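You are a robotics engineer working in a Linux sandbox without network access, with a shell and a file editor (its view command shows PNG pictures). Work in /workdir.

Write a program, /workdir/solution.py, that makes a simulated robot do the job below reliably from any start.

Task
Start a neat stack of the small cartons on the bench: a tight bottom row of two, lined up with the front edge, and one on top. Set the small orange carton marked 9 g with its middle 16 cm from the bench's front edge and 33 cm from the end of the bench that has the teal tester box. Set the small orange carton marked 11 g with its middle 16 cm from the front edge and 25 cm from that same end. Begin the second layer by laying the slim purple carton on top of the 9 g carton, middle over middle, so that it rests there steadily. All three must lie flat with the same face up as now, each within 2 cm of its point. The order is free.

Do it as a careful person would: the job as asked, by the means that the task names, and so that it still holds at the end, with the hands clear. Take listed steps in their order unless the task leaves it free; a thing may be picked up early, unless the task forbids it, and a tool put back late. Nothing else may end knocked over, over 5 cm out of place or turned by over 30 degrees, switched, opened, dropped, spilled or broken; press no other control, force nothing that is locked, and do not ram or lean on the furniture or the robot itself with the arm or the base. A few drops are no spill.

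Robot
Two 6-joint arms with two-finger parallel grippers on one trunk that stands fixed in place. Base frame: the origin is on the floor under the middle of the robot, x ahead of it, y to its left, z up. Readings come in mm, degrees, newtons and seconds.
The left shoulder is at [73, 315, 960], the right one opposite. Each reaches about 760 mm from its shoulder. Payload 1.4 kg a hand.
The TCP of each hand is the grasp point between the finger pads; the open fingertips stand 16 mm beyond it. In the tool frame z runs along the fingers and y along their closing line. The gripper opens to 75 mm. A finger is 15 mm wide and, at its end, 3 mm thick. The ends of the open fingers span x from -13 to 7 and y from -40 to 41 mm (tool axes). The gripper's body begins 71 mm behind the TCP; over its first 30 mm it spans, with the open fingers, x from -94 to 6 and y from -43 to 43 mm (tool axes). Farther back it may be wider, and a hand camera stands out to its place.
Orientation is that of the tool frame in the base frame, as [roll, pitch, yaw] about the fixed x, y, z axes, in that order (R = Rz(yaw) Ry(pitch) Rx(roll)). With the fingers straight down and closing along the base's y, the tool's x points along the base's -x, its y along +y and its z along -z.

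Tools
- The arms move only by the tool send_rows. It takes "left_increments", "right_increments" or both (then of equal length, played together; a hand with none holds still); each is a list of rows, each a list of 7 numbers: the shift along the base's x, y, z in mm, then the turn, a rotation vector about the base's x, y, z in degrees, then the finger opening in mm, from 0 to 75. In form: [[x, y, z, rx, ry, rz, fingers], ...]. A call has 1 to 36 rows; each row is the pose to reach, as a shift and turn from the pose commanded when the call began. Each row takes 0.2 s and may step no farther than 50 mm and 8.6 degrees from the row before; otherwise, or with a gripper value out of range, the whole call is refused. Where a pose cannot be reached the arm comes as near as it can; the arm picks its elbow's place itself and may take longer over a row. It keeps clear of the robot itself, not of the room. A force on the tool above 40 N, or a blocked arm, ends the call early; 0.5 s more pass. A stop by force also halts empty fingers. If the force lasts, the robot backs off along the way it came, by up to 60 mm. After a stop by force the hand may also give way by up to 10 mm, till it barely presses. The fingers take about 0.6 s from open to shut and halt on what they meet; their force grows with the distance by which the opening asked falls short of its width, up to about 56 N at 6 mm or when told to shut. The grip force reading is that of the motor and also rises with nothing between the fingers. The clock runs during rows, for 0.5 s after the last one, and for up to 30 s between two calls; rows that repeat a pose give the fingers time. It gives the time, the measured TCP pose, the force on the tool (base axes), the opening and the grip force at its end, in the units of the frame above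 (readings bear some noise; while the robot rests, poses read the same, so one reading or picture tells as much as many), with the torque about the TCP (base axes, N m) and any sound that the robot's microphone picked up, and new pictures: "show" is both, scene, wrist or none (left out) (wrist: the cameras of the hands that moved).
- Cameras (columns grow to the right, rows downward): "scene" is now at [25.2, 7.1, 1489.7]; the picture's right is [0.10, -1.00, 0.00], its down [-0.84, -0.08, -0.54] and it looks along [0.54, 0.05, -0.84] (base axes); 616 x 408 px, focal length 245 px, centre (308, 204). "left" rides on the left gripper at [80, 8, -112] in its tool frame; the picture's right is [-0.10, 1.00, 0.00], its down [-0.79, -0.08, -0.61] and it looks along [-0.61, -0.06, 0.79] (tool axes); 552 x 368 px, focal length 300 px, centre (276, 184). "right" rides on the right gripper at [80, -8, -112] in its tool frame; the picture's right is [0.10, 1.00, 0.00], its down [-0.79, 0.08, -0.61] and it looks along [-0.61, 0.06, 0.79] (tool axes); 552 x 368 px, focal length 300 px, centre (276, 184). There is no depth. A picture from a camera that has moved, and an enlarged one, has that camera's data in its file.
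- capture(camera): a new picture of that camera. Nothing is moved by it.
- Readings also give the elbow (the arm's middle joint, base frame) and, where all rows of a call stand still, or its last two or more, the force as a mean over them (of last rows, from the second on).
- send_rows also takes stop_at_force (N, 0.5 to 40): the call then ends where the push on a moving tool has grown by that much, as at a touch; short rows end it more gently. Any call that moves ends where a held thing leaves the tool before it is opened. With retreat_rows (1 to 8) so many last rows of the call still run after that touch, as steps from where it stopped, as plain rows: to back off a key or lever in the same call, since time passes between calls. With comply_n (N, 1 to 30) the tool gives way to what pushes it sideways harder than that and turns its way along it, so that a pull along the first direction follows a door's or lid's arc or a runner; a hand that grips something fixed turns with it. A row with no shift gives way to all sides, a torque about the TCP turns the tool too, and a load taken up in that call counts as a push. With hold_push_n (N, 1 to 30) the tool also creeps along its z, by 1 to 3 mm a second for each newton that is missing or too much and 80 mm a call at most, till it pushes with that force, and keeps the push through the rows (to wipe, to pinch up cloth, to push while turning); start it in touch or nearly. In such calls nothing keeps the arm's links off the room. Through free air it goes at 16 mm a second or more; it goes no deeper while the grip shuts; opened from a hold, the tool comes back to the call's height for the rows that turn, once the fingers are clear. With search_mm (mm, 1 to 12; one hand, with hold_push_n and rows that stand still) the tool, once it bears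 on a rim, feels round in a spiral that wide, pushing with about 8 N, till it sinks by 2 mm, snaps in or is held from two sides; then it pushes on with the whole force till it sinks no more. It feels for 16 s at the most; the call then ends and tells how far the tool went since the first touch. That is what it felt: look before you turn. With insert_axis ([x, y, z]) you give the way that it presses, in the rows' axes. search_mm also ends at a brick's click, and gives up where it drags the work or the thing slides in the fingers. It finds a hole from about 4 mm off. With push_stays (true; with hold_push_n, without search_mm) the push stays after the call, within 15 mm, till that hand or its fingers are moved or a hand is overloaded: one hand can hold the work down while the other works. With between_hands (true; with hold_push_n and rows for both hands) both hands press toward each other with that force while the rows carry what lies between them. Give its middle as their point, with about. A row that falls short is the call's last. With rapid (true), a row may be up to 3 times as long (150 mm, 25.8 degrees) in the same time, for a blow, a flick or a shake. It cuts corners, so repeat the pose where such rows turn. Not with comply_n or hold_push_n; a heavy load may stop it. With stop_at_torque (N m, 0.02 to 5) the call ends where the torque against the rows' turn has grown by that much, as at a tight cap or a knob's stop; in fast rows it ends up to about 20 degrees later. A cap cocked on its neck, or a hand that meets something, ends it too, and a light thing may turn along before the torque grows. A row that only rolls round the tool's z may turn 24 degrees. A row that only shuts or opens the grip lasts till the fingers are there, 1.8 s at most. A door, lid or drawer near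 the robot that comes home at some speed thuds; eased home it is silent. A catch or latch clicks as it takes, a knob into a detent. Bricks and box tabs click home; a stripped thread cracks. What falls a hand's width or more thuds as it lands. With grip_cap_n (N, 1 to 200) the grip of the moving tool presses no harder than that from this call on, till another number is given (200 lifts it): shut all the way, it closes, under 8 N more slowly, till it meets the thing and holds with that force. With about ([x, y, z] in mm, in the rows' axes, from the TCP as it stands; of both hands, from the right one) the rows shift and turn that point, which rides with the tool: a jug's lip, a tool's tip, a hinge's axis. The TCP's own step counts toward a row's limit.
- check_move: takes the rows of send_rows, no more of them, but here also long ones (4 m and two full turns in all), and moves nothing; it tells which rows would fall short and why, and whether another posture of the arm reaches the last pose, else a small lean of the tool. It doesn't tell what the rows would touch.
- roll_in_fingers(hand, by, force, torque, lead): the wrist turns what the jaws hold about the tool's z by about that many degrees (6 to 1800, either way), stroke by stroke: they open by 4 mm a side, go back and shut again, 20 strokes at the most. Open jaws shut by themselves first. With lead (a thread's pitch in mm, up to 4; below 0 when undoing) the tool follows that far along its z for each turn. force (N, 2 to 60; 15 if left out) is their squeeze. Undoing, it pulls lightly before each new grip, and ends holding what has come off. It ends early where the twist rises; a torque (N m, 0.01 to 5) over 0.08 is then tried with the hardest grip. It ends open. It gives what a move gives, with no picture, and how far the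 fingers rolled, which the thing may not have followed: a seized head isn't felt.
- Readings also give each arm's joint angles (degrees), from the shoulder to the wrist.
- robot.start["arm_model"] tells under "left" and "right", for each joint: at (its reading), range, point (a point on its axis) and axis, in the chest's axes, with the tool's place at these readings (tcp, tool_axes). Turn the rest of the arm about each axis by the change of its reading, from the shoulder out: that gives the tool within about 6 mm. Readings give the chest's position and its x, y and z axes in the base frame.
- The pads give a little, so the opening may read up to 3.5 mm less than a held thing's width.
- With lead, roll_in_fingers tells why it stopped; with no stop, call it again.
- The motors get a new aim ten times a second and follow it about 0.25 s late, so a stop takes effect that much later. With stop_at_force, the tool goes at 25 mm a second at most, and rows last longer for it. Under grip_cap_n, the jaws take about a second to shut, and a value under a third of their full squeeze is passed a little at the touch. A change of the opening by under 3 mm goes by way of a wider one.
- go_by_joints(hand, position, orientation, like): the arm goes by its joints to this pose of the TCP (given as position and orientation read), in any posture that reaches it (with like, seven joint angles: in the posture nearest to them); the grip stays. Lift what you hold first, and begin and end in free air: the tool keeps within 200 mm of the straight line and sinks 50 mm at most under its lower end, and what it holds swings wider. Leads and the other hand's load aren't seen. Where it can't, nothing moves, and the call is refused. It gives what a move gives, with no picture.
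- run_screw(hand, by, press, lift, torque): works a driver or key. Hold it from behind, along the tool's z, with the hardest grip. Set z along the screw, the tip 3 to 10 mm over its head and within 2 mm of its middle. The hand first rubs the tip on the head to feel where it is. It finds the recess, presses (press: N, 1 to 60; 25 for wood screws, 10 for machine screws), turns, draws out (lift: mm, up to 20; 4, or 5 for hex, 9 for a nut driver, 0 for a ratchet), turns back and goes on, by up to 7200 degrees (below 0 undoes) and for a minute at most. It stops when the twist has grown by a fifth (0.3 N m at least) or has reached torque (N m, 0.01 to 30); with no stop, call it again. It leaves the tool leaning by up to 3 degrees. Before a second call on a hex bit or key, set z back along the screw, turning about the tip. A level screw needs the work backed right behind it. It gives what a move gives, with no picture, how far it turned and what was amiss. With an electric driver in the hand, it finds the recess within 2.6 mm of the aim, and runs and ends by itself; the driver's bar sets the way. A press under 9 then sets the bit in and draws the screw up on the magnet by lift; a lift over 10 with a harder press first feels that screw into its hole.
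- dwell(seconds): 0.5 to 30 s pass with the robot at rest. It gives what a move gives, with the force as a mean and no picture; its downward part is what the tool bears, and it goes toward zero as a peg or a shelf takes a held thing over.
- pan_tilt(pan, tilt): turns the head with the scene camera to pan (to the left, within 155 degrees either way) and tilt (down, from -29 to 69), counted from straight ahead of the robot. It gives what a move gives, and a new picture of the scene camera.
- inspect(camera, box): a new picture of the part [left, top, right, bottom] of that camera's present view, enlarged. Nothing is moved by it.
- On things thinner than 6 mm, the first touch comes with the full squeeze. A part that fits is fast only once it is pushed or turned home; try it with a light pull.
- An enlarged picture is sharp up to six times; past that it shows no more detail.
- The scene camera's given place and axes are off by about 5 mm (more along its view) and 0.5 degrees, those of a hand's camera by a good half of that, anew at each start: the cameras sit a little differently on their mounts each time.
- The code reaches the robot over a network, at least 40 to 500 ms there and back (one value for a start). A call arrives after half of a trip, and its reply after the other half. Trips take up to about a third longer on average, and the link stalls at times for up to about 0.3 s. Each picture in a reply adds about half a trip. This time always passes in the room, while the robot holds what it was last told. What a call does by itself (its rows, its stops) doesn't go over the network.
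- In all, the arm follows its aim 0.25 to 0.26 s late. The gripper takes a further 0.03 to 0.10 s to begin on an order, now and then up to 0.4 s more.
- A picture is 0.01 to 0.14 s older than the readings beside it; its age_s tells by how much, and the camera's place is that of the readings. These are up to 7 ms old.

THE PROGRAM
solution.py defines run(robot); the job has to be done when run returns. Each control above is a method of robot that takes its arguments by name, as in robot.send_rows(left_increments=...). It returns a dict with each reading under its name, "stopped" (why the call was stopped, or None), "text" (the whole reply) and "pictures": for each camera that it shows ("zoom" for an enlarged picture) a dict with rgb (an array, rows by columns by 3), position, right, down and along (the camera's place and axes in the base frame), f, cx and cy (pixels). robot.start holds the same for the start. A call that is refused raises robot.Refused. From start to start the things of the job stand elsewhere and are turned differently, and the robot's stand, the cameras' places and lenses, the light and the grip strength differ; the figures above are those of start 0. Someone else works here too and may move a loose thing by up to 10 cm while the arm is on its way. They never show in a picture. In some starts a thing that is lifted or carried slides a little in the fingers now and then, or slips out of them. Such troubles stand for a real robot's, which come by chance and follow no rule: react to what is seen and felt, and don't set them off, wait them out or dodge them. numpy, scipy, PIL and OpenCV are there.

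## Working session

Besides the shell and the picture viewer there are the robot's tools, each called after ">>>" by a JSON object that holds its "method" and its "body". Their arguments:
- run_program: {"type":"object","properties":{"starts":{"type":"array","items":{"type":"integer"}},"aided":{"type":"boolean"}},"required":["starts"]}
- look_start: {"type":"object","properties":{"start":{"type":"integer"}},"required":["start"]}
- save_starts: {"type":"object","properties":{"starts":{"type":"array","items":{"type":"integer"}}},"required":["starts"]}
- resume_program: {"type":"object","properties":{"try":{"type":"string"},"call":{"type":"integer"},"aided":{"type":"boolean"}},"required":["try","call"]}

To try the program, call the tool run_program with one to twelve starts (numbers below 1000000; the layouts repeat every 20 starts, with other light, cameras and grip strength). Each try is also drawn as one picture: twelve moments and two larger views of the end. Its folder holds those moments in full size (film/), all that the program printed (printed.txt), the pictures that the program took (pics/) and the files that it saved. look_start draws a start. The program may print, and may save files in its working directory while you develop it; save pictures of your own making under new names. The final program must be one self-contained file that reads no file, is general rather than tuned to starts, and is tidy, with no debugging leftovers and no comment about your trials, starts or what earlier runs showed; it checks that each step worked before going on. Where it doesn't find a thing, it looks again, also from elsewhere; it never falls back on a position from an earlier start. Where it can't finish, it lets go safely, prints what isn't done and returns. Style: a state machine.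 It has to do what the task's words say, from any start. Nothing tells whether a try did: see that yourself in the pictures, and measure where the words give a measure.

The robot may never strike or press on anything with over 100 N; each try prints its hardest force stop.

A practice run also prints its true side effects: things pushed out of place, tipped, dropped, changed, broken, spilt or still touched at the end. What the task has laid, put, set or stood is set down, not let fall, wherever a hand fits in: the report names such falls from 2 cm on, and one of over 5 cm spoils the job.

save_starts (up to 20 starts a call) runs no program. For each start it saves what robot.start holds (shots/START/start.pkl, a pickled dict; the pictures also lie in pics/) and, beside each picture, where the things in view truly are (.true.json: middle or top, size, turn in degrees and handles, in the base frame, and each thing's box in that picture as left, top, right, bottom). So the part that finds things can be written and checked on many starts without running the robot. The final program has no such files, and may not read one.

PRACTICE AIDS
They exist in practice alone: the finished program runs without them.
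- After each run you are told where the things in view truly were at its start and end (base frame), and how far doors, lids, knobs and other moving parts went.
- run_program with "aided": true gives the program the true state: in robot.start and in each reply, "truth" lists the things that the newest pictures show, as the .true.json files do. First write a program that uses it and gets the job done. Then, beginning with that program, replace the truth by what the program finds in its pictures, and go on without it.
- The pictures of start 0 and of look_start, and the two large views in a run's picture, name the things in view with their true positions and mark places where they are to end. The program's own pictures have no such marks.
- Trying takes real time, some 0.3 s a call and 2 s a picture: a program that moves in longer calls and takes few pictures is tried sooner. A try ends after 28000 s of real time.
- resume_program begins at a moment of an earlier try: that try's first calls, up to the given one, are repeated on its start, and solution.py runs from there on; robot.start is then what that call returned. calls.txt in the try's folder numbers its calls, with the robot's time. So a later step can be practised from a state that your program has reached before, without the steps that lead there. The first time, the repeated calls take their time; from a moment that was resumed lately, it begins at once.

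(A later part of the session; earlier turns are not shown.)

```bash
cd /workdir/dev; cat p5_survey.py p6_job.py wrap.py lib.py build.sh
```

```text
# ---------------------------------------------------------------- the survey

LABEL_LENGTHS = {NINE: (17.0, 22.0), ELEVEN: (22.5, 28.0), PURPLE: (23.0, 31.0)}
COLOURS = {NINE: "orange", ELEVEN: "orange", PURPLE: "purple"}
LYING = (30, 30, 0.01, 0.01, 0.01, 20)  # spread for a carton that is known to lie flat


def outline_mask(view, colour):
    """Pixels that may belong to a carton of this colour; the purple one may lie over an orange one."""
    return view.mask(colour) + 0.8 * view.mask("purple") * (colour == "orange")


def sight_cartons(view, bench, colour):
    """Rough poses of what may be cartons of this colour in the whole view, the likeliest first."""
    size = SIZES[colour]
    grid = Grid(Pose.level([0, 0, BENCH_Z + size[2]], 0), (150, 900), (-600, 800), 2.0)
    blobs = ((view.top_view(view.mask(colour), grid) > 0.5) & (bench.margin(grid.points) > -10)).astype(np.uint8)
    count, labels = cv2.connectedComponents(cv2.dilate(blobs, square(9)))
    mask, sighted = outline_mask(view, colour), []
    for label in range(1, count):
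        points = grid.points[(labels == label) & (blobs > 0)]
        if not 500 < len(points) * grid.step ** 2 < 20000:
            continue
        middle = Carton(colour, Pose.level(points.mean(0) - UP * size[2] / 2, 0))
        for _ in range(2):
            score, carton = match_outline(view, mask, middle, 70, range(-90, 90, 6))
            if score < 0.3:
                break
            sighted.append((score, carton))
            paint_hull(mask, view.project(carton.points()), 0)
    return [carton for _, carton in sorted(sighted, key=lambda found: -found[0])]


def examine(view, rough, known):
    """The exact pose of a sighted carton in an enlarged view, or None if it is no carton."""
    if rough.colour == "orange":
        view.hidden = cv2.dilate(view.mask("purple").astype(np.uint8), square(7))
    mask, flat = outline_mask(view, rough.colour), []
    for lift in (0.0, SIZES["orange"][2]):
        start = rough.at(Pose(view.on_plane(rough.pose.p, rough.pose.p[2] + lift), rough.pose.R))
        _, start = match_outline(view, mask, start, 12, range(-12, 13, 3))
        share, carton = fit_edges(view, start, start.pose, LYING)
        free = all(other.distance(carton.points((12, 8, 3))).min() > -3 for other in known)
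        if free and (lift == 0 or any(other.covers(carton.pose.p) for other in known)):
            flat.append((share, carton))
    share, carton = max(flat, key=lambda found: found[0], default=(0, None))
    return carton if share > 0.55 else None


def read_label(view, carton):
    """The name that the print on the carton's upper face gives, or an empty one."""
    length, _ = label_extent(view, carton)
    return next((name for name, (least, most) in LABEL_LENGTHS.items()
                 if COLOURS[name] == carton.colour and least < length < most), "")


def find_cartons(link, scene, bench):
    """The cartons that the head camera shows, by name."""
    found = []
    for colour, expected in Counter(COLOURS.values()).items():
        for rough in sight_cartons(scene, bench, colour)[:expected + 2]:
            if sum(carton.colour == colour for carton in found) < expected:
                view = link.enlarge(scene, rough.pose.p, 6)
                carton = examine(view, rough, found)
                if carton:
                    found.append(replace(carton, name=read_label(view, carton)))
    for carton in found:
        if any(other.lift > carton.lift + 4 and carton.covers(other.pose.p) for other in found):
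            carton.name = ""
    cartons = {carton.name: carton for carton in found if carton.name}
    for carton in found:
        unused = [name for name in COLOURS if COLOURS[name] == carton.colour and name not in cartons]
        if not carton.name and len(unused) == 1:
            cartons[unused[0]] = replace(carton, name=unused[0])
    return cartons


def shows_stranger(view, layout, cartons, centre):
    """Whether a hand's view shows a carton near the centre where none is expected."""
    coloured = ((view.mask("orange") | view.mask("purple")) & (view.hidden == 0)).astype(np.uint8)
    for carton in cartons:
        grown = carton.pose.place(carton.pose.local(carton.points()) * (1 + 14 / carton.size))
        paint_hull(coloured, view.project(grown), 0)
    grid = Grid.around(centre, BENCH_Z + 11, 80, 2.0)
    strange = view.top_view(cv2.morphologyEx(coloured, cv2.MORPH_OPEN, square(5)), grid) > 0.5
    strange &= (layout.bench.margin(grid.points) > 15) & (layout.clutter.distance(grid.points) > 30)
    return strange.sum() * grid.step ** 2 > 250


# ---------------------------------------------------------------- the job

class State(Enum):
    SURVEY = auto()
    CHOOSE = auto()
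    APPROACH = auto()
    GRASP = auto()
    CARRY = auto()
    SET_DOWN = auto()
    PUT_BACK = auto()
    RELEASE = auto()
    RETREAT = auto()
    FINISH = auto()


# Where to look from, in turn: the head's pan and tilt, and the parked hands' x and y.
VIEWPOINTS = ((0, 55, 170, 510), (-20, 55, 110, 560), (20, 50, 110, 560), (0, 66, 80, 540))
NEAT = (5.0, 3.5)  # off its point and out of line: beyond this a carton is set again, at first
GOOD = (13.0, 10.0)  # beyond this it is not done
MOST_MOVES = 16


class Job:
    """The state machine. Each state's method does its step, checks it and names the next state."""

    def __init__(self, robot):
        self.link = Link(robot)
        self.hands = [Hand(self.link, name) for name in ("left", "right")]
        self.viewpoint = 0
        self.scene = self.layout = self.plan = self.grain = None
        self.in_hand = None  # the held carton's pose in the tool's frame
        self.pick_error = None
        self.moves = 0
        self.set_downs = Counter()

    def run(self):
        state = State.SURVEY
        while state is not State.FINISH:
            state = getattr(self, state.name.lower())()
        self.report()

    # ------------------------------------------------------------ looking and choosing

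    def survey(self):
        """Park the hands and find the bench and the cartons, from elsewhere if need be."""
        self.layout = None
        for _ in VIEWPOINTS:
            pan, tilt, x, y = VIEWPOINTS[self.viewpoint]
            for hand in self.hands:
                park = Pose([x, hand.side * y, 1000], pointing_down(hand.side * 30, 0))
                if np.linalg.norm(hand.pose.p - park.p) > 30:
                    hand.move(park, pace=42.0)
            self.scene = View(self.link.call("pan_tilt", pan=pan, tilt=tilt)["pictures"]["scene"])
            bench = Bench.find(self.scene)
            cartons = find_cartons(self.link, self.scene, bench) if bench else {}
            if len(cartons) == len(COLOURS):
                self.layout = Layout(bench, cartons, Clutter(self.scene, bench, cartons.values()))
                return State.CHOOSE
            self.viewpoint = (self.viewpoint + 1) % len(VIEWPOINTS)
        return State.FINISH

    def is_done(self, name):
        fussy = self.set_downs[name] < 2 and not self.layout.is_covered(name)
        return self.layout.in_place(name, *(NEAT if fussy else GOOD))

    def choose(self):
        """Plan the next move, and note the grain where it ends while the hands are out of the way."""
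        wanted = [name for name in COLOURS if not self.is_done(name)]
        if not wanted or self.moves >= MOST_MOVES:
            return State.FINISH
        self.moves += 1
        self.plan = self.layout.next_move(self.hands, wanted)
        if self.plan is None:
            return State.FINISH
        self.grain = GrainMap(self.link.enlarge(self.scene, self.plan.goal.p, 3), self.plan.goal.p)
        return State.APPROACH

    # ------------------------------------------------------------ picking up

    def sight_target(self, radius):
        """Find the carton in the hand's view and learn the hand's error from it; False if it is not
        where the survey had it, or has a new neighbour."""
        hand, carton = self.plan.hand, self.plan.carton
        view = hand.look()
        score, seen = match_outline(view, np.maximum(view.mask(carton.colour), 0.6 * view.hidden),
                                    carton, radius, range(-12, 13, 3))
        share, seen = fit_edges(view, seen, seen.pose, (30, 30, 10, 4, 4, 20))
        if share < 0.55:
            return False
        correction = carton.pose @ seen.pose.inverse()
        surprise = np.linalg.norm((correction @ hand.pose).p - hand.pose.p)
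        hand.believe(correction @ hand.pose)
        view.pose = correction @ view.pose
        return (min(surprise, np.linalg.norm(hand.error[0])) < 24
                and not shows_stranger(view, self.layout, self.layout.cartons.values(), carton.pose.p))

    def approach(self):
        """Bring the open fingers over the carton, by sight."""
        hand, carton = self.plan.hand, self.plan.carton
        hover = hover_pose(carton.pose @ self.plan.grip)
        hand.opening = self.plan.opening
        if hand.move(hover_pose(hover), hover.moved(8 * UP)) or not self.sight_target(40):
            return State.RETREAT
        if hand.settle(hover, within=2.0) or not self.sight_target(15):
            return State.RETREAT
        return State.GRASP

    def grasp(self):
        """Go down round the carton, see that it is between the fingers, and shut them."""
        hand, carton = self.plan.hand, self.plan.carton
        pick = carton.pose @ self.plan.grip
        for _ in range(3):
            hand.move(pick, pace=15.0, stop_at_force=GUARD_FORCE)
            if not self.sight_target(12):
                return State.RETREAT
            miss = np.abs(carton.pose.R.T @ (hand.pose.p - pick.p))
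            if np.all(miss < (5, 2.5, 2.5)):
                break
        if np.any(miss > (12, 8, 7)):
            return State.RETREAT
        hand.set_fingers(0.0)
        self.in_hand = hand.pose.inverse() @ carton.pose
        self.in_hand.p[1] = 0.0
        self.pick_error = hand.error
        return State.CARRY if hand.holds(carton) else State.RELEASE

    # ------------------------------------------------------------ carrying and setting down

    @property
    def held(self):
        return self.plan.carton.at(self.plan.hand.pose @ self.in_hand)

    def tool_for(self, pose):
        return pose @ self.in_hand.inverse()

    def sight_held(self, view):
        """Measure how the carton sits in the fingers now; it may have slid."""
        tool, held = self.plan.hand.pose, self.held
        spread = (8, 8, 8, 6, 6, 6)
        best = fit_edges(view, held, held.pose, spread)
        if best[0] < 0.7:
            for along, down, pitch in itertools.product((-10, 0, 10), (0, 8), (-12, 0, 12)):
                start = held.pose @ Pose([along, 0, -down], turn([0, pitch, 0]))
                best = max(best, fit_edges(view, held.at(start), start, spread), key=lambda found: found[0])
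        if best[0] > 0.45:
            self.in_hand = tool.inverse() @ best[1].pose

    def carry(self):
        """Lift the carton and bring it, low over the bench, near its goal."""
        plan, hand = self.plan, self.plan.hand
        hand.move(self.tool_for(plan.lifted), pace=10.0)
        hand.settle(self.tool_for(plan.lifted), within=3.0, tries=1)
        if not hand.holds(plan.carton):
            return State.RELEASE
        self.sight_held(hand.look())
        route = [self.tool_for(plan.lifted.towards(plan.arrival, share)) for share in np.linspace(0, 1, 5)]
        stopped = hand.move(*route, pace=20.0)
        if not hand.holds(plan.carton):
            return State.RELEASE
        return State.PUT_BACK if stopped else State.SET_DOWN

    def sight_place(self):
        """Locate the hand by the grain and the carton in the hand; gives the view, or None without a match."""
        hand = self.plan.hand
        view = hand.look()
        self.sight_held(view)
        match, tool = self.grain.locate(view, hand.pose)
        if match < 0.45:
            return None
        hand.believe(tool)
        return view

    def place_is_ready(self, view):
        """Whether the goal is as the survey had it: nothing new there, and what is to bear the carton unmoved."""
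        others = self.layout.others(self.plan.carton.name)
        if shows_stranger(view, self.layout, [self.held, *others], self.plan.goal.p):
            return False
        paint_hull(view.hidden, view.project(self.held.points()))
        view.hidden = cv2.dilate(view.hidden, square(5))
        for base in others:
            if base.covers(self.plan.goal.p):
                face = np.zeros_like(view.hidden)
                paint_hull(face, view.project(base.points()[1::2]))
                face = (face > 0) & (view.hidden == 0)
                if face.sum() > 200 and view.mask(base.colour)[face].mean() < 0.5:
                    return False
        return True

    def lower(self, goal):
        """Lower the held carton until it bears on what is under the goal."""
        hand = self.plan.hand
        surface = goal.p[2] - self.plan.carton.size[2] / 2
        for _ in range(3):
            stopped = hand.move(self.tool_for(goal.moved(-2 * UP)), pace=8.0, stop_at_force=GUARD_FORCE)
            if not hand.holds(self.plan.carton) or self.held.points()[:, 2].min() - surface < (4 if stopped else 1):
                break

    def set_down(self):
        """Line the carton up over its goal by sight, and lower it."""
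        plan, hand = self.plan, self.plan.hand
        goal = plan.goal
        view = self.sight_place()
        if view and not self.place_is_ready(view):
            return State.PUT_BACK
        if view is None and np.linalg.norm(goal.p - plan.carton.pose.p) > 60:
            goal = Pose([*plan.arrival.p[:2], goal.p[2]], goal.R)
        hand.move(self.tool_for(Pose([*goal.p[:2], plan.arrival.p[2]], goal.R)), pace=10.0)
        for _ in range(3):
            hand.settle(self.tool_for(goal.moved(8 * UP)), within=1.2)
            if not hand.holds(plan.carton):
                return State.RELEASE
            self.sight_place()
            hand.settle(self.tool_for(goal.moved(8 * UP)), within=1.5, tries=2)
            self.lower(goal)
            if not hand.holds(plan.carton):
                return State.RELEASE
            self.sight_place()
            shift, rotation = self.held.pose.to(goal)
            if np.linalg.norm(shift[:2]) < 2.5 and abs(rotation[2]) < 2 and shift[2] > -4:
                break
        self.set_downs[plan.carton.name] += 1
        return State.RELEASE

    def put_back(self):
        """The way or the goal is not free: return the carton to where it came from."""
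        plan, hand = self.plan, self.plan.hand
        hand.move(*(self.tool_for(plan.arrival.towards(plan.lifted, share)) for share in np.linspace(0, 1, 5)), pace=20.0)
        hand.error = self.pick_error
        if hand.holds(plan.carton):
            hand.settle(self.tool_for(plan.carton.pose.moved(10 * UP)), stop_at_force=GUARD_FORCE)
            self.lower(plan.carton.pose)
        return State.RELEASE

    def release(self):
        """Open the fingers a little; if the carton has slipped out, leave them as they are."""
        hand, carton = self.plan.hand, self.plan.carton
        if hand.width > 10:
            hand.set_fingers(min(max(hand.width, carton.size[1]) + 14, FULLY_OPEN))
        self.in_hand = None
        return State.RETREAT

    def retreat(self):
        """Rise clear of the cartons."""
        hand = self.plan.hand
        clear = hand.pose.moved(30 * UP)
        hand.move(clear, hover_pose(clear), pace=15.0)
        hand.opening = FULLY_OPEN
        return State.SURVEY

    def report(self):
        if self.layout is None:
            print("Not done: the bench and the three cartons could not all be found.")
            return
        undone = [name for name in COLOURS if not self.layout.in_place(name, *GOOD)]
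        print("Not done: not in place:", ", ".join(undone) + ".") if undone else print("Done.")


def run(robot):
    Job(robot).run()


# ======== practice logging (not part of the final program)
import pickle as _pk
_LOG=[];_TXT=open('trace.txt','w');np.set_printoptions(precision=1,suppress=True,linewidth=220)
def _p(*a): print(*a,file=_TXT);_TXT.flush()
_call=Link.call
def _lcall(self,control,**k):
    o=_call(self,control,**k);_LOG.append((control,k,o))
    if control=='send_rows':
        h='left' if 'left_increments' in k else 'right';r=k[h+'_increments']
        _p(f"    [{len(_LOG)}] t{o['t']} {h[0]} n{len(r)} d{np.array(r[-1])} -> p{np.array(o[h+'_position'])} F{np.array(o[h+'_wrist_force'])} w{o[h+'_gripper_width']} g{o[h+'_gripper_force']}",('STOP '+str(o['stopped'])) if o['stopped'] else '',[l for l in o['text'].split('\n') if 'reach' in l or 'sound' in l or 'hear' in l] or '')
    return o
Link.call=_lcall
_mv=Hand.move
def _move(self,*g,**k):
    s=_mv(self,*g,**k);_p('        miss',np.r_[g[-1].to(self.pose)]);return s
Hand.move=_move
_fe=fit_edges
def fit_edges(v,c,pr,sp,*a):
    q,k=_fe(v,c,pr,sp,*a);_p(f'      [{len(_LOG)}] fit {c.colour} q{q:.2f} d{np.r_[c.pose.to(k.pose)]} at{k.pose.p} yaw{k.pose.yaw:.1f}');return q,k
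_loc=GrainMap.locate
def _locate(self,v,t):
    m,tt=_loc(self,v,t);_p(f'      grain {m:.2f} d{np.r_[t.to(tt)]}');return m,tt
GrainMap.locate=_locate
_ss=shows_stranger
def shows_stranger(*a):
    r=_ss(*a)
    if r:_p('      STRANGER')
    return r
def _wrap(name):
    f=getattr(Job,name)
    def g(self):
        _p('==',name,f'[{len(_LOG)}]');r=f(self)
        if name=='survey' and self.layout:
            for n,c in self.layout.cartons.items():_p('   ',n,c.pose.p,'yaw %.1f tilt %.1f'%(c.pose.yaw,c.pose.tilt),'off',c.pose.p-self.layout.goal(n).p)
        if name=='choose' and r is State.APPROACH:
            p=self.plan;_p(f"    plan {p.carton.name} {p.hand.name} c{p.cost:.1f} lean{np.degrees(np.arccos(-p.grip.R[2,2])):.0f} s{p.grip.place(FINGERTIP)[0]:.0f} o{p.opening} h{p.lifted.p[2]-811:.0f} goal{p.goal.p} {p.goal.yaw:.0f}")
        if name in('grasp','set_down','carry'):
            _p('    error',np.r_[self.plan.hand.error],'held',*( (self.held.pose.p,'yaw %.1f tilt %.1f'%(self.held.pose.yaw,self.held.pose.tilt)) if self.in_hand is not None else ()))
            for t in (self.link.readings.get('truth') or []):
                if t['name'][:2]=={NINE:'9 ',ELEVEN:'11',PURPLE:'12'}[self.plan.carton.name]:_p('    TRUE',t['centre'],t['yaw'],t.get('tilt'))
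        return r
    setattr(Job,name,g)
for _s in State:
    if hasattr(Job,_s.name.lower()):_wrap(_s.name.lower())
_run=run
def run(robot):
    try:_run(robot)
    finally:_pk.dump([('start',{},robot.start)]+_LOG,open('log.pkl','wb'))
import os,pickle,glob
_d=os.path.dirname(os.path.abspath(__file__))
DBG={}
exec(''.join(open(f).read() for f in sorted(glob.glob(_d+'/p[0-9]_*.py'))))
np.set_printoptions(precision=1,suppress=True,linewidth=220)
def rd(o,h): return Pose(o[h+'_position'],Rotation.from_euler('xyz',o[h+'_orientation'],degrees=True).as_matrix())
#!/bin/sh
cd /workdir/dev; cat p[0-9]_*.py > ../solution.py; [ "$1" = dev ] && cat wrap.py >> ../solution.py; python3 -m py_compile ../solution.py && wc -l ../solution.py
```

```bash
cd /workdir/runs/004_start0; ls; wc -l trace.txt; sed -n 1,190p trace.txt | cut -c1-200
```

```text
calls.txt
film
film.png
log.pkl
pics
printed.txt
solution.py
trace.txt
945 trace.txt
== survey [0]
    [1] t1.9 l n5 d[-37.9  -3.9  19.9  -1.   -0.4  29.8  75. ] -> p[170.6 509.4 995.8] F[-0.3 -0.5 -2.4] w75.4 g0.1  
        miss [ 0.6 -0.6 -4.2 -0.4  0.6 -0.4]
    [2] t5.3 r n13 d[ -99.9 -475.7   19.9   -0.5    0.1  -30.2   75. ] -> p[ 167.6 -508.3 1001.7] F[-2.2  2.6 -2.3] w75.3 g0.0  
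        miss [-2.4  1.7  1.7 -0.3 -0.1 -0. ]
      [4] fit orange q0.91 d[ 3.1  0.6 -0.   0.   0.  -0.1] at[425.6 -71.5 811. ] yaw-0.1
      [4] fit orange q0.60 d[ 4.6  0.5 -0.  -0.  -0.  -0.9] at[414.1 -69.3 833. ] yaw-0.9
      [5] fit orange q1.00 d[ 0.4 -0.1 -0.  -0.  -0.  -3.1] at[453.  425.8 811. ] yaw-0.1
      [5] fit orange q0.36 d[ 1.3 -0.  -0.   0.  -0.  -3.3] at[440.2 412.1 833. ] yaw2.7
      [6] fit purple q0.77 d[ 1.4  0.9 -0.   0.  -0.  -3.3] at[594.8  65.2 811.5] yaw-0.3
      [6] fit purple q0.45 d[ 2.   0.5 -0.   0.   0.  -2.3] at[577.   62.6 833.5] yaw0.7
    11 g carton [425.6 -71.5 811. ] yaw -0.1 tilt 0.0 off [-34.5 -71.2  -0. ]
    9 g carton [453.  425.8 811. ] yaw -0.1 tilt 0.0 off [ -7.2 346.1  -0. ]
    purple carton [594.8  65.2 811.5] yaw -0.3 tilt 0.0 off [ 141.8 -360.6  -22. ]
== choose [6]
    plan 9 g carton left c0.5 lean20 s0 o75.0 h25 goal[460.2  79.6 811. ] -90
== approach [7]
    [8] t15.8 l n11 d[ 268.1  -83.8 -107.8    5.4  -20.1  -29.4   75. ] -> p[440.5 428.4 897.7] F[-0.4  0.2  1.4] w75.4 g0.0  
        miss [ 1.8  2.6  9.5  0.2 -1.3  0.2]
      [9] fit orange q0.93 d[-0.2 -0.1 -0.2  0.8 -2.1  4. ] at[452.8 425.7 810.8] yaw0.9
    [10] t17.9 l n3 d[ -5.1  -4.2 -18.    0.6  -0.8   0.7  75. ] -> p[432.1 421.3 871.7] F[ 2.5  1.5 -0.5] w75.4 g0.1  
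        miss [-3.3 -2.9 -8.  -0.4  1.2 -0.2]
    [11] t19.1 l n2 d[ 3.3  2.9  8.   0.4 -1.2  0.2 75. ] -> p[432.6 423.1 874.3] F[ 0.  -0.4 -2.6] w75.4 g0.1  
        miss [-2.8 -1.1 -5.4 -0.4  0.8  0.1]
    [12] t20.3 l n2 d[ 2.8  1.1  5.4  0.4 -0.8 -0.1 75. ] -> p[435.8 423.9 881.9] F[ 1.   0.5 -1.4] w75.4 g0.0  
        miss [ 0.4 -0.3  2.2  0.1 -0.2  0. ]
      [13] fit orange q0.93 d[-0.5  0.   0.7 -0.   0.1  3. ] at[453.6 426.8 811.7] yaw-0.0
== grasp [13]
    [14] t24.4 l n6 d[ 15.6   1.4 -58.7  -0.2   0.3  -0.   75. ] -> p[454.6 428.1 834. ] F[-1.2  0.8  2.2] w75.4 g0.0  
        miss [ 3.2  2.8 10.8  0.7 -1.8 -0.2]
      [15] fit orange q0.93 d[ 2.6  0.5 -0.  -0.2  0.5 -0.2] at[453.6 426.2 811. ] yaw-0.3
    [16] t26.5 l n2 d[ -2.4  -2.3 -10.9  -0.9   2.4  -0.1  75. ] -> p[450.9 425.2 820.6] F[-3.  -0.4  1.1] w75.4 g0.2  
        miss [-1.3 -0.6 -2.5 -0.1  0.3  0.2]
      [17] fit orange q0.88 d[-1.3 -0.2 -0.1 -0.2 -0.3  2.9] at[453.7 425.5 810.9] yaw-0.1
    [18] t29.7 l n2 d[0. 0. 0. 0. 0. 0. 0.] -> p[450.8 425.3 820.5] F[-3.6 -2.   0.3] w49.7 g21.5  
    error [ 1.3  0.1 -0.1 -0.4  1.8 -0.7] held [453.  425.5 811. ] yaw -0.1 tilt 0.0
    TRUE [452.0, 424.0, 811.0] -180.0 0
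== carry [18]
    [19] t31.4 l n4 d[-0.   0.3 25.   0.  -0.  -0.   0. ] -> p[446.9 423.2 833. ] F[-1.  -0.3 -2.5] w49.7 g21.6  
        miss [ -3.9  -2.4 -12.5  -0.6   1.9  -0. ]
    [20] t32.7 l n2 d[ 3.9  2.4 12.5  0.6 -1.9  0.   0. ] -> p[451.8 425.6 847. ] F[ 1.9 -0.1 -2.6] w49.7 g21.5  
        miss [ 1.  -0.   1.5  0.  -0.1  0. ]
      [21] fit orange q0.96 d[-2.7  2.5  1.6 -0.3  1.1  0.3] at[451.3 428.2 839.1] yaw0.2
    [22] t40.1 l n30 d[   4.6 -347.7   -3.1   -0.6   -1.   -90.3    0. ] -> p[460.4  83.  852.9] F[-5.5  2.6 -0.1] w49.7 g21.2  
        miss [ 4.   5.1  9.  -3.1  0.7  0.4]
    error [ 1.3  0.1 -0.1 -0.4  1.8 -0.7] held [464.1  84.4 844.9] yaw -89.6 tilt 3.2
    TRUE [462.0, 84.0, 843.0] 90.0 2
== set_down [22]
      [23] fit orange q0.72 d[ 0.2  1.2  0.4 -0.2  0.3 -0.1] at[464.3  85.5 845.2] yaw-89.7
      grain 0.84 d[-2.3  1.2 -1.6  1.7 -1.6  0.1]
    [24] t43.0 l n3 d[-2.  -7.5 -7.8  1.6  0.6 -0.4  0. ] -> p[457.6  74.  845.9] F[-3.7  1.8 -0.3] w49.7 g21.3  
        miss [-0.8 -1.5  0.8 -0.7  0.  -0.4]
    [25] t44.5 l n3 d[  0.8   1.5 -17.8   0.7  -0.    0.4   0. ] -> p[460.7  73.6 831.7] F[0.3 0.5 0.7] w49.7 g21.7  
        miss [ 2.3 -1.9  3.6 -0.2 -0.3 -0.1]
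    [26] t45.8 l n2 d[-2.3  1.9 -3.6  0.2  0.3  0.1  0. ] -> p[457.7  75.8 826.8] F[ 2.1 -0.4  0.2] w49.7 g21.4  
        miss [-0.7  0.3 -1.3  0.1  0.2 -0. ]
    [27] t47.0 l n2 d[ 0.7 -0.3  1.3 -0.1 -0.2  0.   0. ] -> p[457.3  75.7 826.6] F[-3.7  1.5 -0.9] w49.7 g21.3  
        miss [-1.1  0.2 -1.5  0.2  0.3 -0.1]
      [28] fit orange q0.84 d[ 0.1  0.2 -0.2  0.2 -0.2 -0.1] at[459.1  80.1 817.3] yaw-90.3
      grain 0.78 d[-0.3 -0.4 -0.4 -0.1 -0.  -0.1]
    [29] t49.7 l n2 d[ 1.4 -0.1  2.1 -0.2 -0.1  0.3  0. ] -> p[457.9  76.  826.7] F[-3.9  1.4 -0.4] w49.7 g21.9  
        miss [-0.8  0.4 -2.   0.1  0.2 -0.1]
    [30] t51.0 l n2 d[ 0.8 -0.4  2.  -0.1 -0.2  0.1  0. ] -> p[458.3  75.9 826.9] F[-3.   0.2 -0.3] w49.7 g21.5  
        miss [-0.4  0.3 -1.8  0.1  0.1  0.1]
    [31] t52.4 l n3 d[ 0.4 -0.3 -8.2 -0.1 -0.1 -0.1  0. ] -> p[461.4  74.1 825.4] F[-2.7  1.1  1.1] w49.7 g21.1  
        miss [ 2.7 -1.5  6.7 -0.2 -0.6  0.1]
    [32] t53.8 l n2 d[-2.7  1.5 -6.7  0.2  0.6 -0.1  0. ] -> p[460.3  75.4 820.9] F[-0.8  0.3  2.2] w49.7 g21.8  
        miss [ 1.6 -0.2  2.2 -0.2 -0.5  0.2]
      [33] fit orange q0.77 d[ 0.  -0.5  0.2  0.5  0.  -0.1] at[461.9  78.8 811.4] yaw-89.9
      grain 0.79 d[-0.2 -0.7  0.6  0.1 -0.  -0.1]
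    error [-1.5  0.3 -1.5  1.2  0.1 -0.8] held [461.6  78.1 812. ] yaw -90.1 tilt 0.6
    TRUE [461.0, 76.0, 811.0] 90.0 1
== release [33]
    [34] t56.5 l n2 d[ 0.  0.  0.  0.  0.  0. 64.] -> p[460.   75.1 820.6] F[ 0.1 -0.2  1.5] w64.6 g0.0  
== retreat [34]
    [35] t59.0 l n8 d[-0.7 15.8 87.1  0.   0.   0.  64. ] -> p[455.3  92.6 892.4] F[ 1.1 -1.3 -3.5] w64.6 g0.1  
        miss [ -4.    1.7 -15.3   1.1   1.6   0.3]
== survey [35]
    [36] t63.2 l n17 d[-283.8  417.1  109.1   12.3   19.9  118.1   75. ] -> p[ 173.2  508.4 1010.1] F[-1.6 -2.3 -2.3] w74.8 g0.1  
        miss [ 1.7 -1.3  8.6  3.  -1.1 -0.9]
      [38] fit orange q0.91 d[ 3.1  0.4 -0.   0.   0.  -0.1] at[425.6 -71.5 811. ] yaw-0.1
      [38] fit orange q0.59 d[ 4.5  0.2 -0.  -0.  -0.  -0.9] at[414.1 -69.4 833. ] yaw-0.9
      [39] fit orange q0.99 d[-4.2 -1.7 -0.   0.   0.  -3.1] at[460.6  76.6 811. ] yaw-90.1
      [39] fit orange q0.44 d[-0.1  0.7 -0.   0.   0.  -2.8] at[446.7  74.4 833. ] yaw-86.8
      [40] fit purple q0.79 d[ 1.4  1.1 -0.   0.  -0.  -3.3] at[594.8  65.2 811.5] yaw-0.3
      [40] fit purple q0.43 d[-2.  -1.2 -0.   0.   0.  -2.1] at[577.1  62.7 833.5] yaw0.9
    11 g carton [425.6 -71.5 811. ] yaw -0.1 tilt 0.0 off [-34.5 -71.1  -0. ]
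    9 g carton [460.6  76.6 811. ] yaw -90.1 tilt 0.0 off [ 0.5 -3.  -0. ]
    purple carton [594.8  65.2 811.5] yaw -0.3 tilt 0.0 off [134.2 -11.4 -22. ]
== choose [40]
    plan 11 g carton right c0.5 lean20 s0 o75.0 h25 goal[460.1  -0.4 811. ] 90
== approach [41]
    [42] t75.1 r n18 d[ 242.6  437.7 -114.2   -4.8  -19.2   29.6   75. ] -> p[412.5 -69.3 893.7] F[-0.8  0.5  1.5] w75.3 g0.0  
        miss [ 1.2  2.2  5.5  0.7 -0.2 -0.3]
      [43] fit orange q0.93 d[ 2.5  0.2 -2.5 -0.5 -2.6 -0.1] at[432.1 -73.4 808.5] yaw2.8
    [44] t77.1 r n3 d[  1.2  -4.1 -16.8  -1.2  -2.4   3.1  75. ] -> p[413.1 -74.6 870.9] F[3.9 2.5 0.4] w75.3 g0.0  
        miss [-0.6 -1.2 -6.  -0.1  0.6  0.1]
    [45] t78.3 r n2 d[ 0.6  1.2  6.   0.1 -0.6 -0.1 75. ] -> p[413.2 -75.1 871. ] F[ 0.9  0.4 -1.1] w75.3 g0.1  
        miss [-0.5 -1.7 -5.9 -0.1  0.7  0.1]
    [46] t79.6 r n2 d[ 0.5  1.7  5.9  0.1 -0.7 -0.1 75. ] -> p[412.7 -74.6 872.7] F[ 0.7 -1.7 -2.8] w75.3 g0.0  
        miss [-1.  -1.2 -4.2 -0.5  0.6  0.1]
      [47] fit orange q0.89 d[-1.8 -0.8  2.  -0.3  0.5 -3.1] at[424.8 -69.3 813. ] yaw-0.2
== grasp [47]
    [48] t83.3 r n5 d[ 16.2   3.8 -50.9   0.2  -0.   -0.2  75. ] -> p[430.1 -67.4 834.7] F[-1.3 -0.8  1.4] w75.3 g0.0  
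        miss [ 1.2  3.4 12.9  0.5 -1.4  0.1]
      [49] fit orange q0.93 d[ 1.7 -1.1 -0.4 -0.5 -0.1 -3.4] at[427.2 -72.6 810.6] yaw-0.5
    [50] t85.6 r n2 d[  0.5  -4.3 -13.3  -1.    1.3  -0.5  75. ] -> p[429.6 -72.8 819.1] F[-3.8 -1.7  1.2] w75.3 g0.2  
        miss [-1.  -1.1 -2.3  0.1  0.1  0.2]
      [51] fit orange q0.60 d[-0.1  0.   0.  -0.5 -0.   2.6] at[425.5 -71.5 811. ] yaw-0.5
    [52] t89.0 r n2 d[0. 0. 0. 0. 0. 0. 0.] -> p[430.8 -72.4 819.1] F[-1.9 -1.5  1.4] w49.7 g22.5  
    error [-3.8  0.   1.4  1.8  2.2 -1.9] held [425.6 -72.2 811. ] yaw -0.1 tilt 0.0
    TRUE [426.0, -75.0, 811.0] 180.0 0
== carry [52]
    [53] t90.6 r n4 d[-0.   0.7 25.   0.   0.   0.   0. ] -> p[425.6 -75.8 829.7] F[-0.2  0.4 -3.5] w49.7 g22.7  
        miss [ -5.2  -4.1 -14.4  -1.2   1.8   0.1]
    [54] t92.0 r n3 d[ 5.2  4.1 14.4  1.2 -1.8 -0.1  0. ] -> p[431.9 -71.7 845.7] F[ 0.7 -0.3 -2.2] w49.7 g22.9  
        miss [ 1.1 -0.   1.6 -0.   0.1 -0.2]
      [55] fit orange q0.62 d[-1.8 -1.2  1.8  0.3 -0.1 -0.2] at[424.9 -72.7 839.4] yaw-0.5
      [55] fit orange q0.20 d[-2.4 -2.1  2.3 -0.7  1.9 -2.9] at[414.3 -73.6 839.9] yaw-3.0
      [55] fit orange q0.60 d[ 9.5 -1.3 -0.2  0.5  0.7  0.1] at[426.1 -72.8 837.4] yaw-0.2
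      [55] fit orange q0.61 d[  8.2  -1.3   1.7   0.  -12.   -0.3] at[424.9 -72.8 839.3] yaw-0.6
      [55] fit orange q0.22 d[-6.9 -1.6  8.8  3.6 -0.2 -3.7] at[409.7 -73.1 838.4] yaw-4.7
      [55] fit orange q0.23 d[-6.3 -1.7  8.6 -0.7 -1.7 -1.1] at[410.3 -73.2 838.2] yaw-1.3
      [55] fit orange q0.60 d[  9.5  -1.5   7.8   0.1 -11.2  -0.3] at[426.1 -73.  837.4] yaw-0.5
      [55] fit orange q0.63 d[-1.7 -1.   1.8  0.6 11.8  0.2] at[424.9 -72.5 839.4] yaw-0.1
      [55] fit orange q0.62 d[-1.8 -1.2  1.8  0.3 -0.1 -0.2] at[424.9 -72.7 839.4] yaw-0.5
      [55] fit orange q0.58 d[-1.7 -1.7 -2.2 -0.4 -3.3 -0.9] at[424.9 -73.3 835.4] yaw-1.2
      [55] fit orange q0.58 d[-3.1 -0.5 15.   4.6 -3.1  2.8] at[423.5 -72.  844.6] yaw1.4
      [55] fit orange q0.61 d[-1.7 -1.2  9.7  0.1 -0.1 -0.3] at[424.9 -72.8 839.3] yaw-0.6
      [55] fit orange q0.60 d[ -0.5  -1.4   7.8   0.1 -11.2  -0.3] at[426.1 -73.  837.4] yaw-0.5
      [55] fit orange q0.63 d[-11.7  -0.9   1.8   0.6  11.8   0.2] at[424.9 -72.5 839.4] yaw-0.1
      [55] fit orange q0.63 d[-11.5  -1.5  -1.6   0.2   7.   -0.7] at[425.2 -73.1 835.9] yaw-1.0
      [55] fit orange q0.13 d[-1.  -1.5  1.  -9.4  0.9  2.5] at[435.7 -73.1 838.6] yaw0.1
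      [55] fit orange q0.62 d[-11.7  -1.1   9.8   0.4  11.8  -0.1] at[424.9 -72.7 839.4] yaw-0.4
      [55] fit orange q0.61 d[-11.7  -1.1   9.7   0.3  -0.   -0.2] at[424.9 -72.7 839.2] yaw-0.5
      [55] fit orange q0.59 d[-10.9  -0.7   4.    1.8  -1.7   0.9] at[425.7 -72.3 833.6] yaw0.9
    [56] t100.0 r n30 d[30.9 58.4 -3.4 -0.5 -0.3 90.1  0. ] -> p[466.4 -12.  853.8] F[-6.2 -2.6 -1.7] w49.7 g23.0  
        miss [ 3.6  1.3 11.5  5.3  0.7 -0.6]
    error [-3.8  0.   1.4  1.8  2.2 -1.9] held [463.4 -14.4 847.3] yaw 89.3 tilt 5.4
    TRUE [464.0, -21.0, 846.0] -91.0 3
== set_down [56]
      [57] fit orange q0.77 d[ 1.3 -3.1  3.7  2.2 -4.  -4.1] at[464.7 -17.5 850.9] yaw85.6
      grain 0.81 d[ 2.  -6.  -0.4 -2.1  0.1 -0.8]
    [58] t103.2 r n6 d[ -6.9  23.4 -15.1  -5.5   3.5   5.2   0. ] -> p[460.4  11.6 839.6] F[-7.5 -5.2 -1.4] w49.7 g22.9  
        miss [0.9 0.2 0.9 1.1 0.6 0. ]
    [59] t104.7 r n3 d[ -0.9  -0.2 -17.9  -1.1  -0.6  -0.    0. ] -> p[461.   12.4 824.2] F[ 2.4 -0.8  1.1] w49.7 g22.3  
        miss [ 1.5  1.   2.5 -0.2 -0.1  0.3]
    [60] t105.9 r n2 d[-1.5 -1.  -2.5  0.2  0.1 -0.3  0. ] -> p[461.   11.8 822.2] F[5.6 3.6 2.6] w49.7 g22.8  
        miss [ 1.5  0.4  0.5 -0.  -0.3  0.2]
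    [61] t107.2 r n2 d[-1.5 -0.4 -0.5  0.   0.3 -0.2  0. ] -> p[460.8  12.2 822.1] F[6.1 3.2 2.7] w49.7 g23.3  
        miss [ 1.3  0.8  0.4  0.1 -0.4  0.3]
      [62] fit orange q0.65 d[-2.   2.  -4.8 -3.   3.5  3.6] at[459.4   2.4 814.6] yaw93.8
      [62] fit orange q0.21 d[ 1.3 -0.8 -1.  -5.5 -3.1 -2.9] at[462.7 -10.4 818.4] yaw87.9
      [62] fit orange q0.22 d[ 1.3 -0.7 -1.1  6.5 -3.1 -2.8] at[462.8 -10.3 818.3] yaw87.5
      [62] fit orange q0.65 d[-2.1 12.  -4.8  8.9  3.9  3.3] at[459.4   2.4 814.6] yaw93.9
      [62] fit orange q0.24 d[ 1.9 -2.   7.9  3.3  0.6 -6.3] at[463.4 -11.6 819.3] yaw83.8
      [62] fit orange q0.27 d[ 3.1  4.6 11.  18.7  0.4 -7.9] at[464.6  -5.  822.4] yaw82.0
      [62] fit orange q0.66 d[-2.2 12.   3.1  8.9  4.   3.3] at[459.3   2.4 814.6] yaw93.9
      [62] fit orange q0.66 d[ -2.    2.   -4.8 -15.    3.1   3.8] at[459.4   2.4 814.7] yaw93.8
      [62] fit orange q0.65 d[-2.   2.  -4.8 -3.   3.5  3.6] at[459.4   2.4 814.6] yaw93.8
      [62] fit orange q0.65 d[-2.1  2.  -4.8  8.9  3.9  3.3] at[459.3   2.4 814.6] yaw93.9
      [62] fit orange q0.11 d[ 1.9 -3.1  0.2 -0.1 -3.6 -2. ] at[463.4  -2.7 811.6] yaw89.0
      [62] fit orange q0.65 d[-2.1  2.1  3.1 -3.1  3.6  3.7] at[459.3   2.5 814.6] yaw94.0
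      [62] fit orange q0.65 d[-2.1  2.   3.1  8.9  4.   3.4] at[459.3   2.4 814.6] yaw94.0
      [62] fit orange q0.65 d[ -2.   -8.   -4.8 -15.    3.1   3.8] at[459.4   2.4 814.7] yaw93.8
      [62] fit orange q0.30 d[ 1.4 -8.8  2.4 -3.4  3.8 -2.3] at[462.8   1.5 821.8] yaw88.0
      [62] fit orange q0.58 d[ 1.9  6.8  2.7  6.6 -0.6 -0.8] at[463.2  17.2 822.2] yaw89.2
      [62] fit orange q0.65 d[ -2.1  -8.    3.2 -15.    3.1   3.9] at[459.3   2.4 814.6] yaw93.9
      [62] fit orange q0.65 d[-2.1 -8.   3.2 -3.1  3.6  3.6] at[459.3   2.4 814.6] yaw93.9
      [62] fit orange q0.28 d[-1.5 -8.   5.9  4.5  2.6  2.7] at[459.9   2.4 817.3] yaw93.3
      grain 0.75 d[ 2.  -1.4 -0.1 -0.3 -0.3 -0.3]
    [63] t110.5 r n4 d[-1.5 -1.9  4.7  3.3 -2.9 -3.6  0. ] -> p[459.3  11.6 820.1] F[9.6 6.3 0.7] w49.7 g23.1  
        miss [-0.   1.3 -6.7 -0.3 -0.3  0.1]
    [64] t111.8 r n2 d[ 0.  -1.3  6.7  0.3  0.3 -0.1  0. ] -> p[453.7   7.3 820.6] F[-1.9 -0.8 -2.6] w49.7 g23.0  
        miss [-5.6 -3.  -6.2 -0.9  1.4  0. ]
    [65] t113.2 r n3 d[ 5.6  3.  -3.8  0.9 -1.4 -0.   0. ] -> p[457.1   9.3 820.2] F[2.8 2.5 0.5] w49.7 g22.8  
        miss [-2.2 -1.   3.4 -0.3  0.5 -0.2]
      [66] fit orange q0.68 d[ 1.4  0.9  0.5  0.7 -1.1 -0.7] at[459.1  -0.6 812.9] yaw89.1
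      [66] fit orange q0.19 d[ 3.1 -0.9  3.  -3.2 -4.  -4.4] at[460.8 -12.4 815.5] yaw86.0
      [66] fit orange q0.18 d[ 3.5 -1.2  3.7  9.  -7.3 -5.4] at[461.2 -12.7 816.1] yaw84.8
      [66] fit orange q0.27 d[ 0.9 10.5 -5.   5.7  0.1  0.3] at[458.6  -1.  807.5] yaw90.2
      [66] fit orange q0.22 d[ 3.  -3.1 10.3  6.3  2.9 -7.2] at[460.6 -14.6 814.8] yaw81.5
      [66] fit orange q0.21 d[ 3.5 -1.1 11.5  8.9 -7.  -5.5] at[461.2 -12.6 815.9] yaw84.7
      [66] fit orange q0.19 d[ 3.1 -0.3 10.8 20.2 -4.2 -3.6] at[460.7 -11.9 815.2] yaw86.1
      [66] fit orange q0.68 d[  1.4   0.9   0.5 -11.2  -1.   -0.7] at[459.1  -0.6 812.9] yaw89.0
      [66] fit orange q0.68 d[ 1.4  0.9  0.5  0.7 -1.1 -0.7] at[459.1  -0.6 812.9] yaw89.1
      [66] fit orange q0.51 d[-0.5  0.7 -4.5  1.   2.8  2.6] at[457.2  -0.8 807.9] yaw93.1
      [66] fit orange q0.20 d[ 2.9 -9.9 10.5 -3.2 -3.6 -4.3] at[460.6 -11.4 814.9] yaw85.9
      [66] fit orange q0.68 d[ 1.5  0.9  8.5  0.8 -1.  -0.7] at[459.1  -0.6 812.9] yaw89.0
      [66] fit orange q0.68 d[ 1.4  1.   8.4 12.6 -1.1 -0.6] at[459.1  -0.6 812.8] yaw89.1
```

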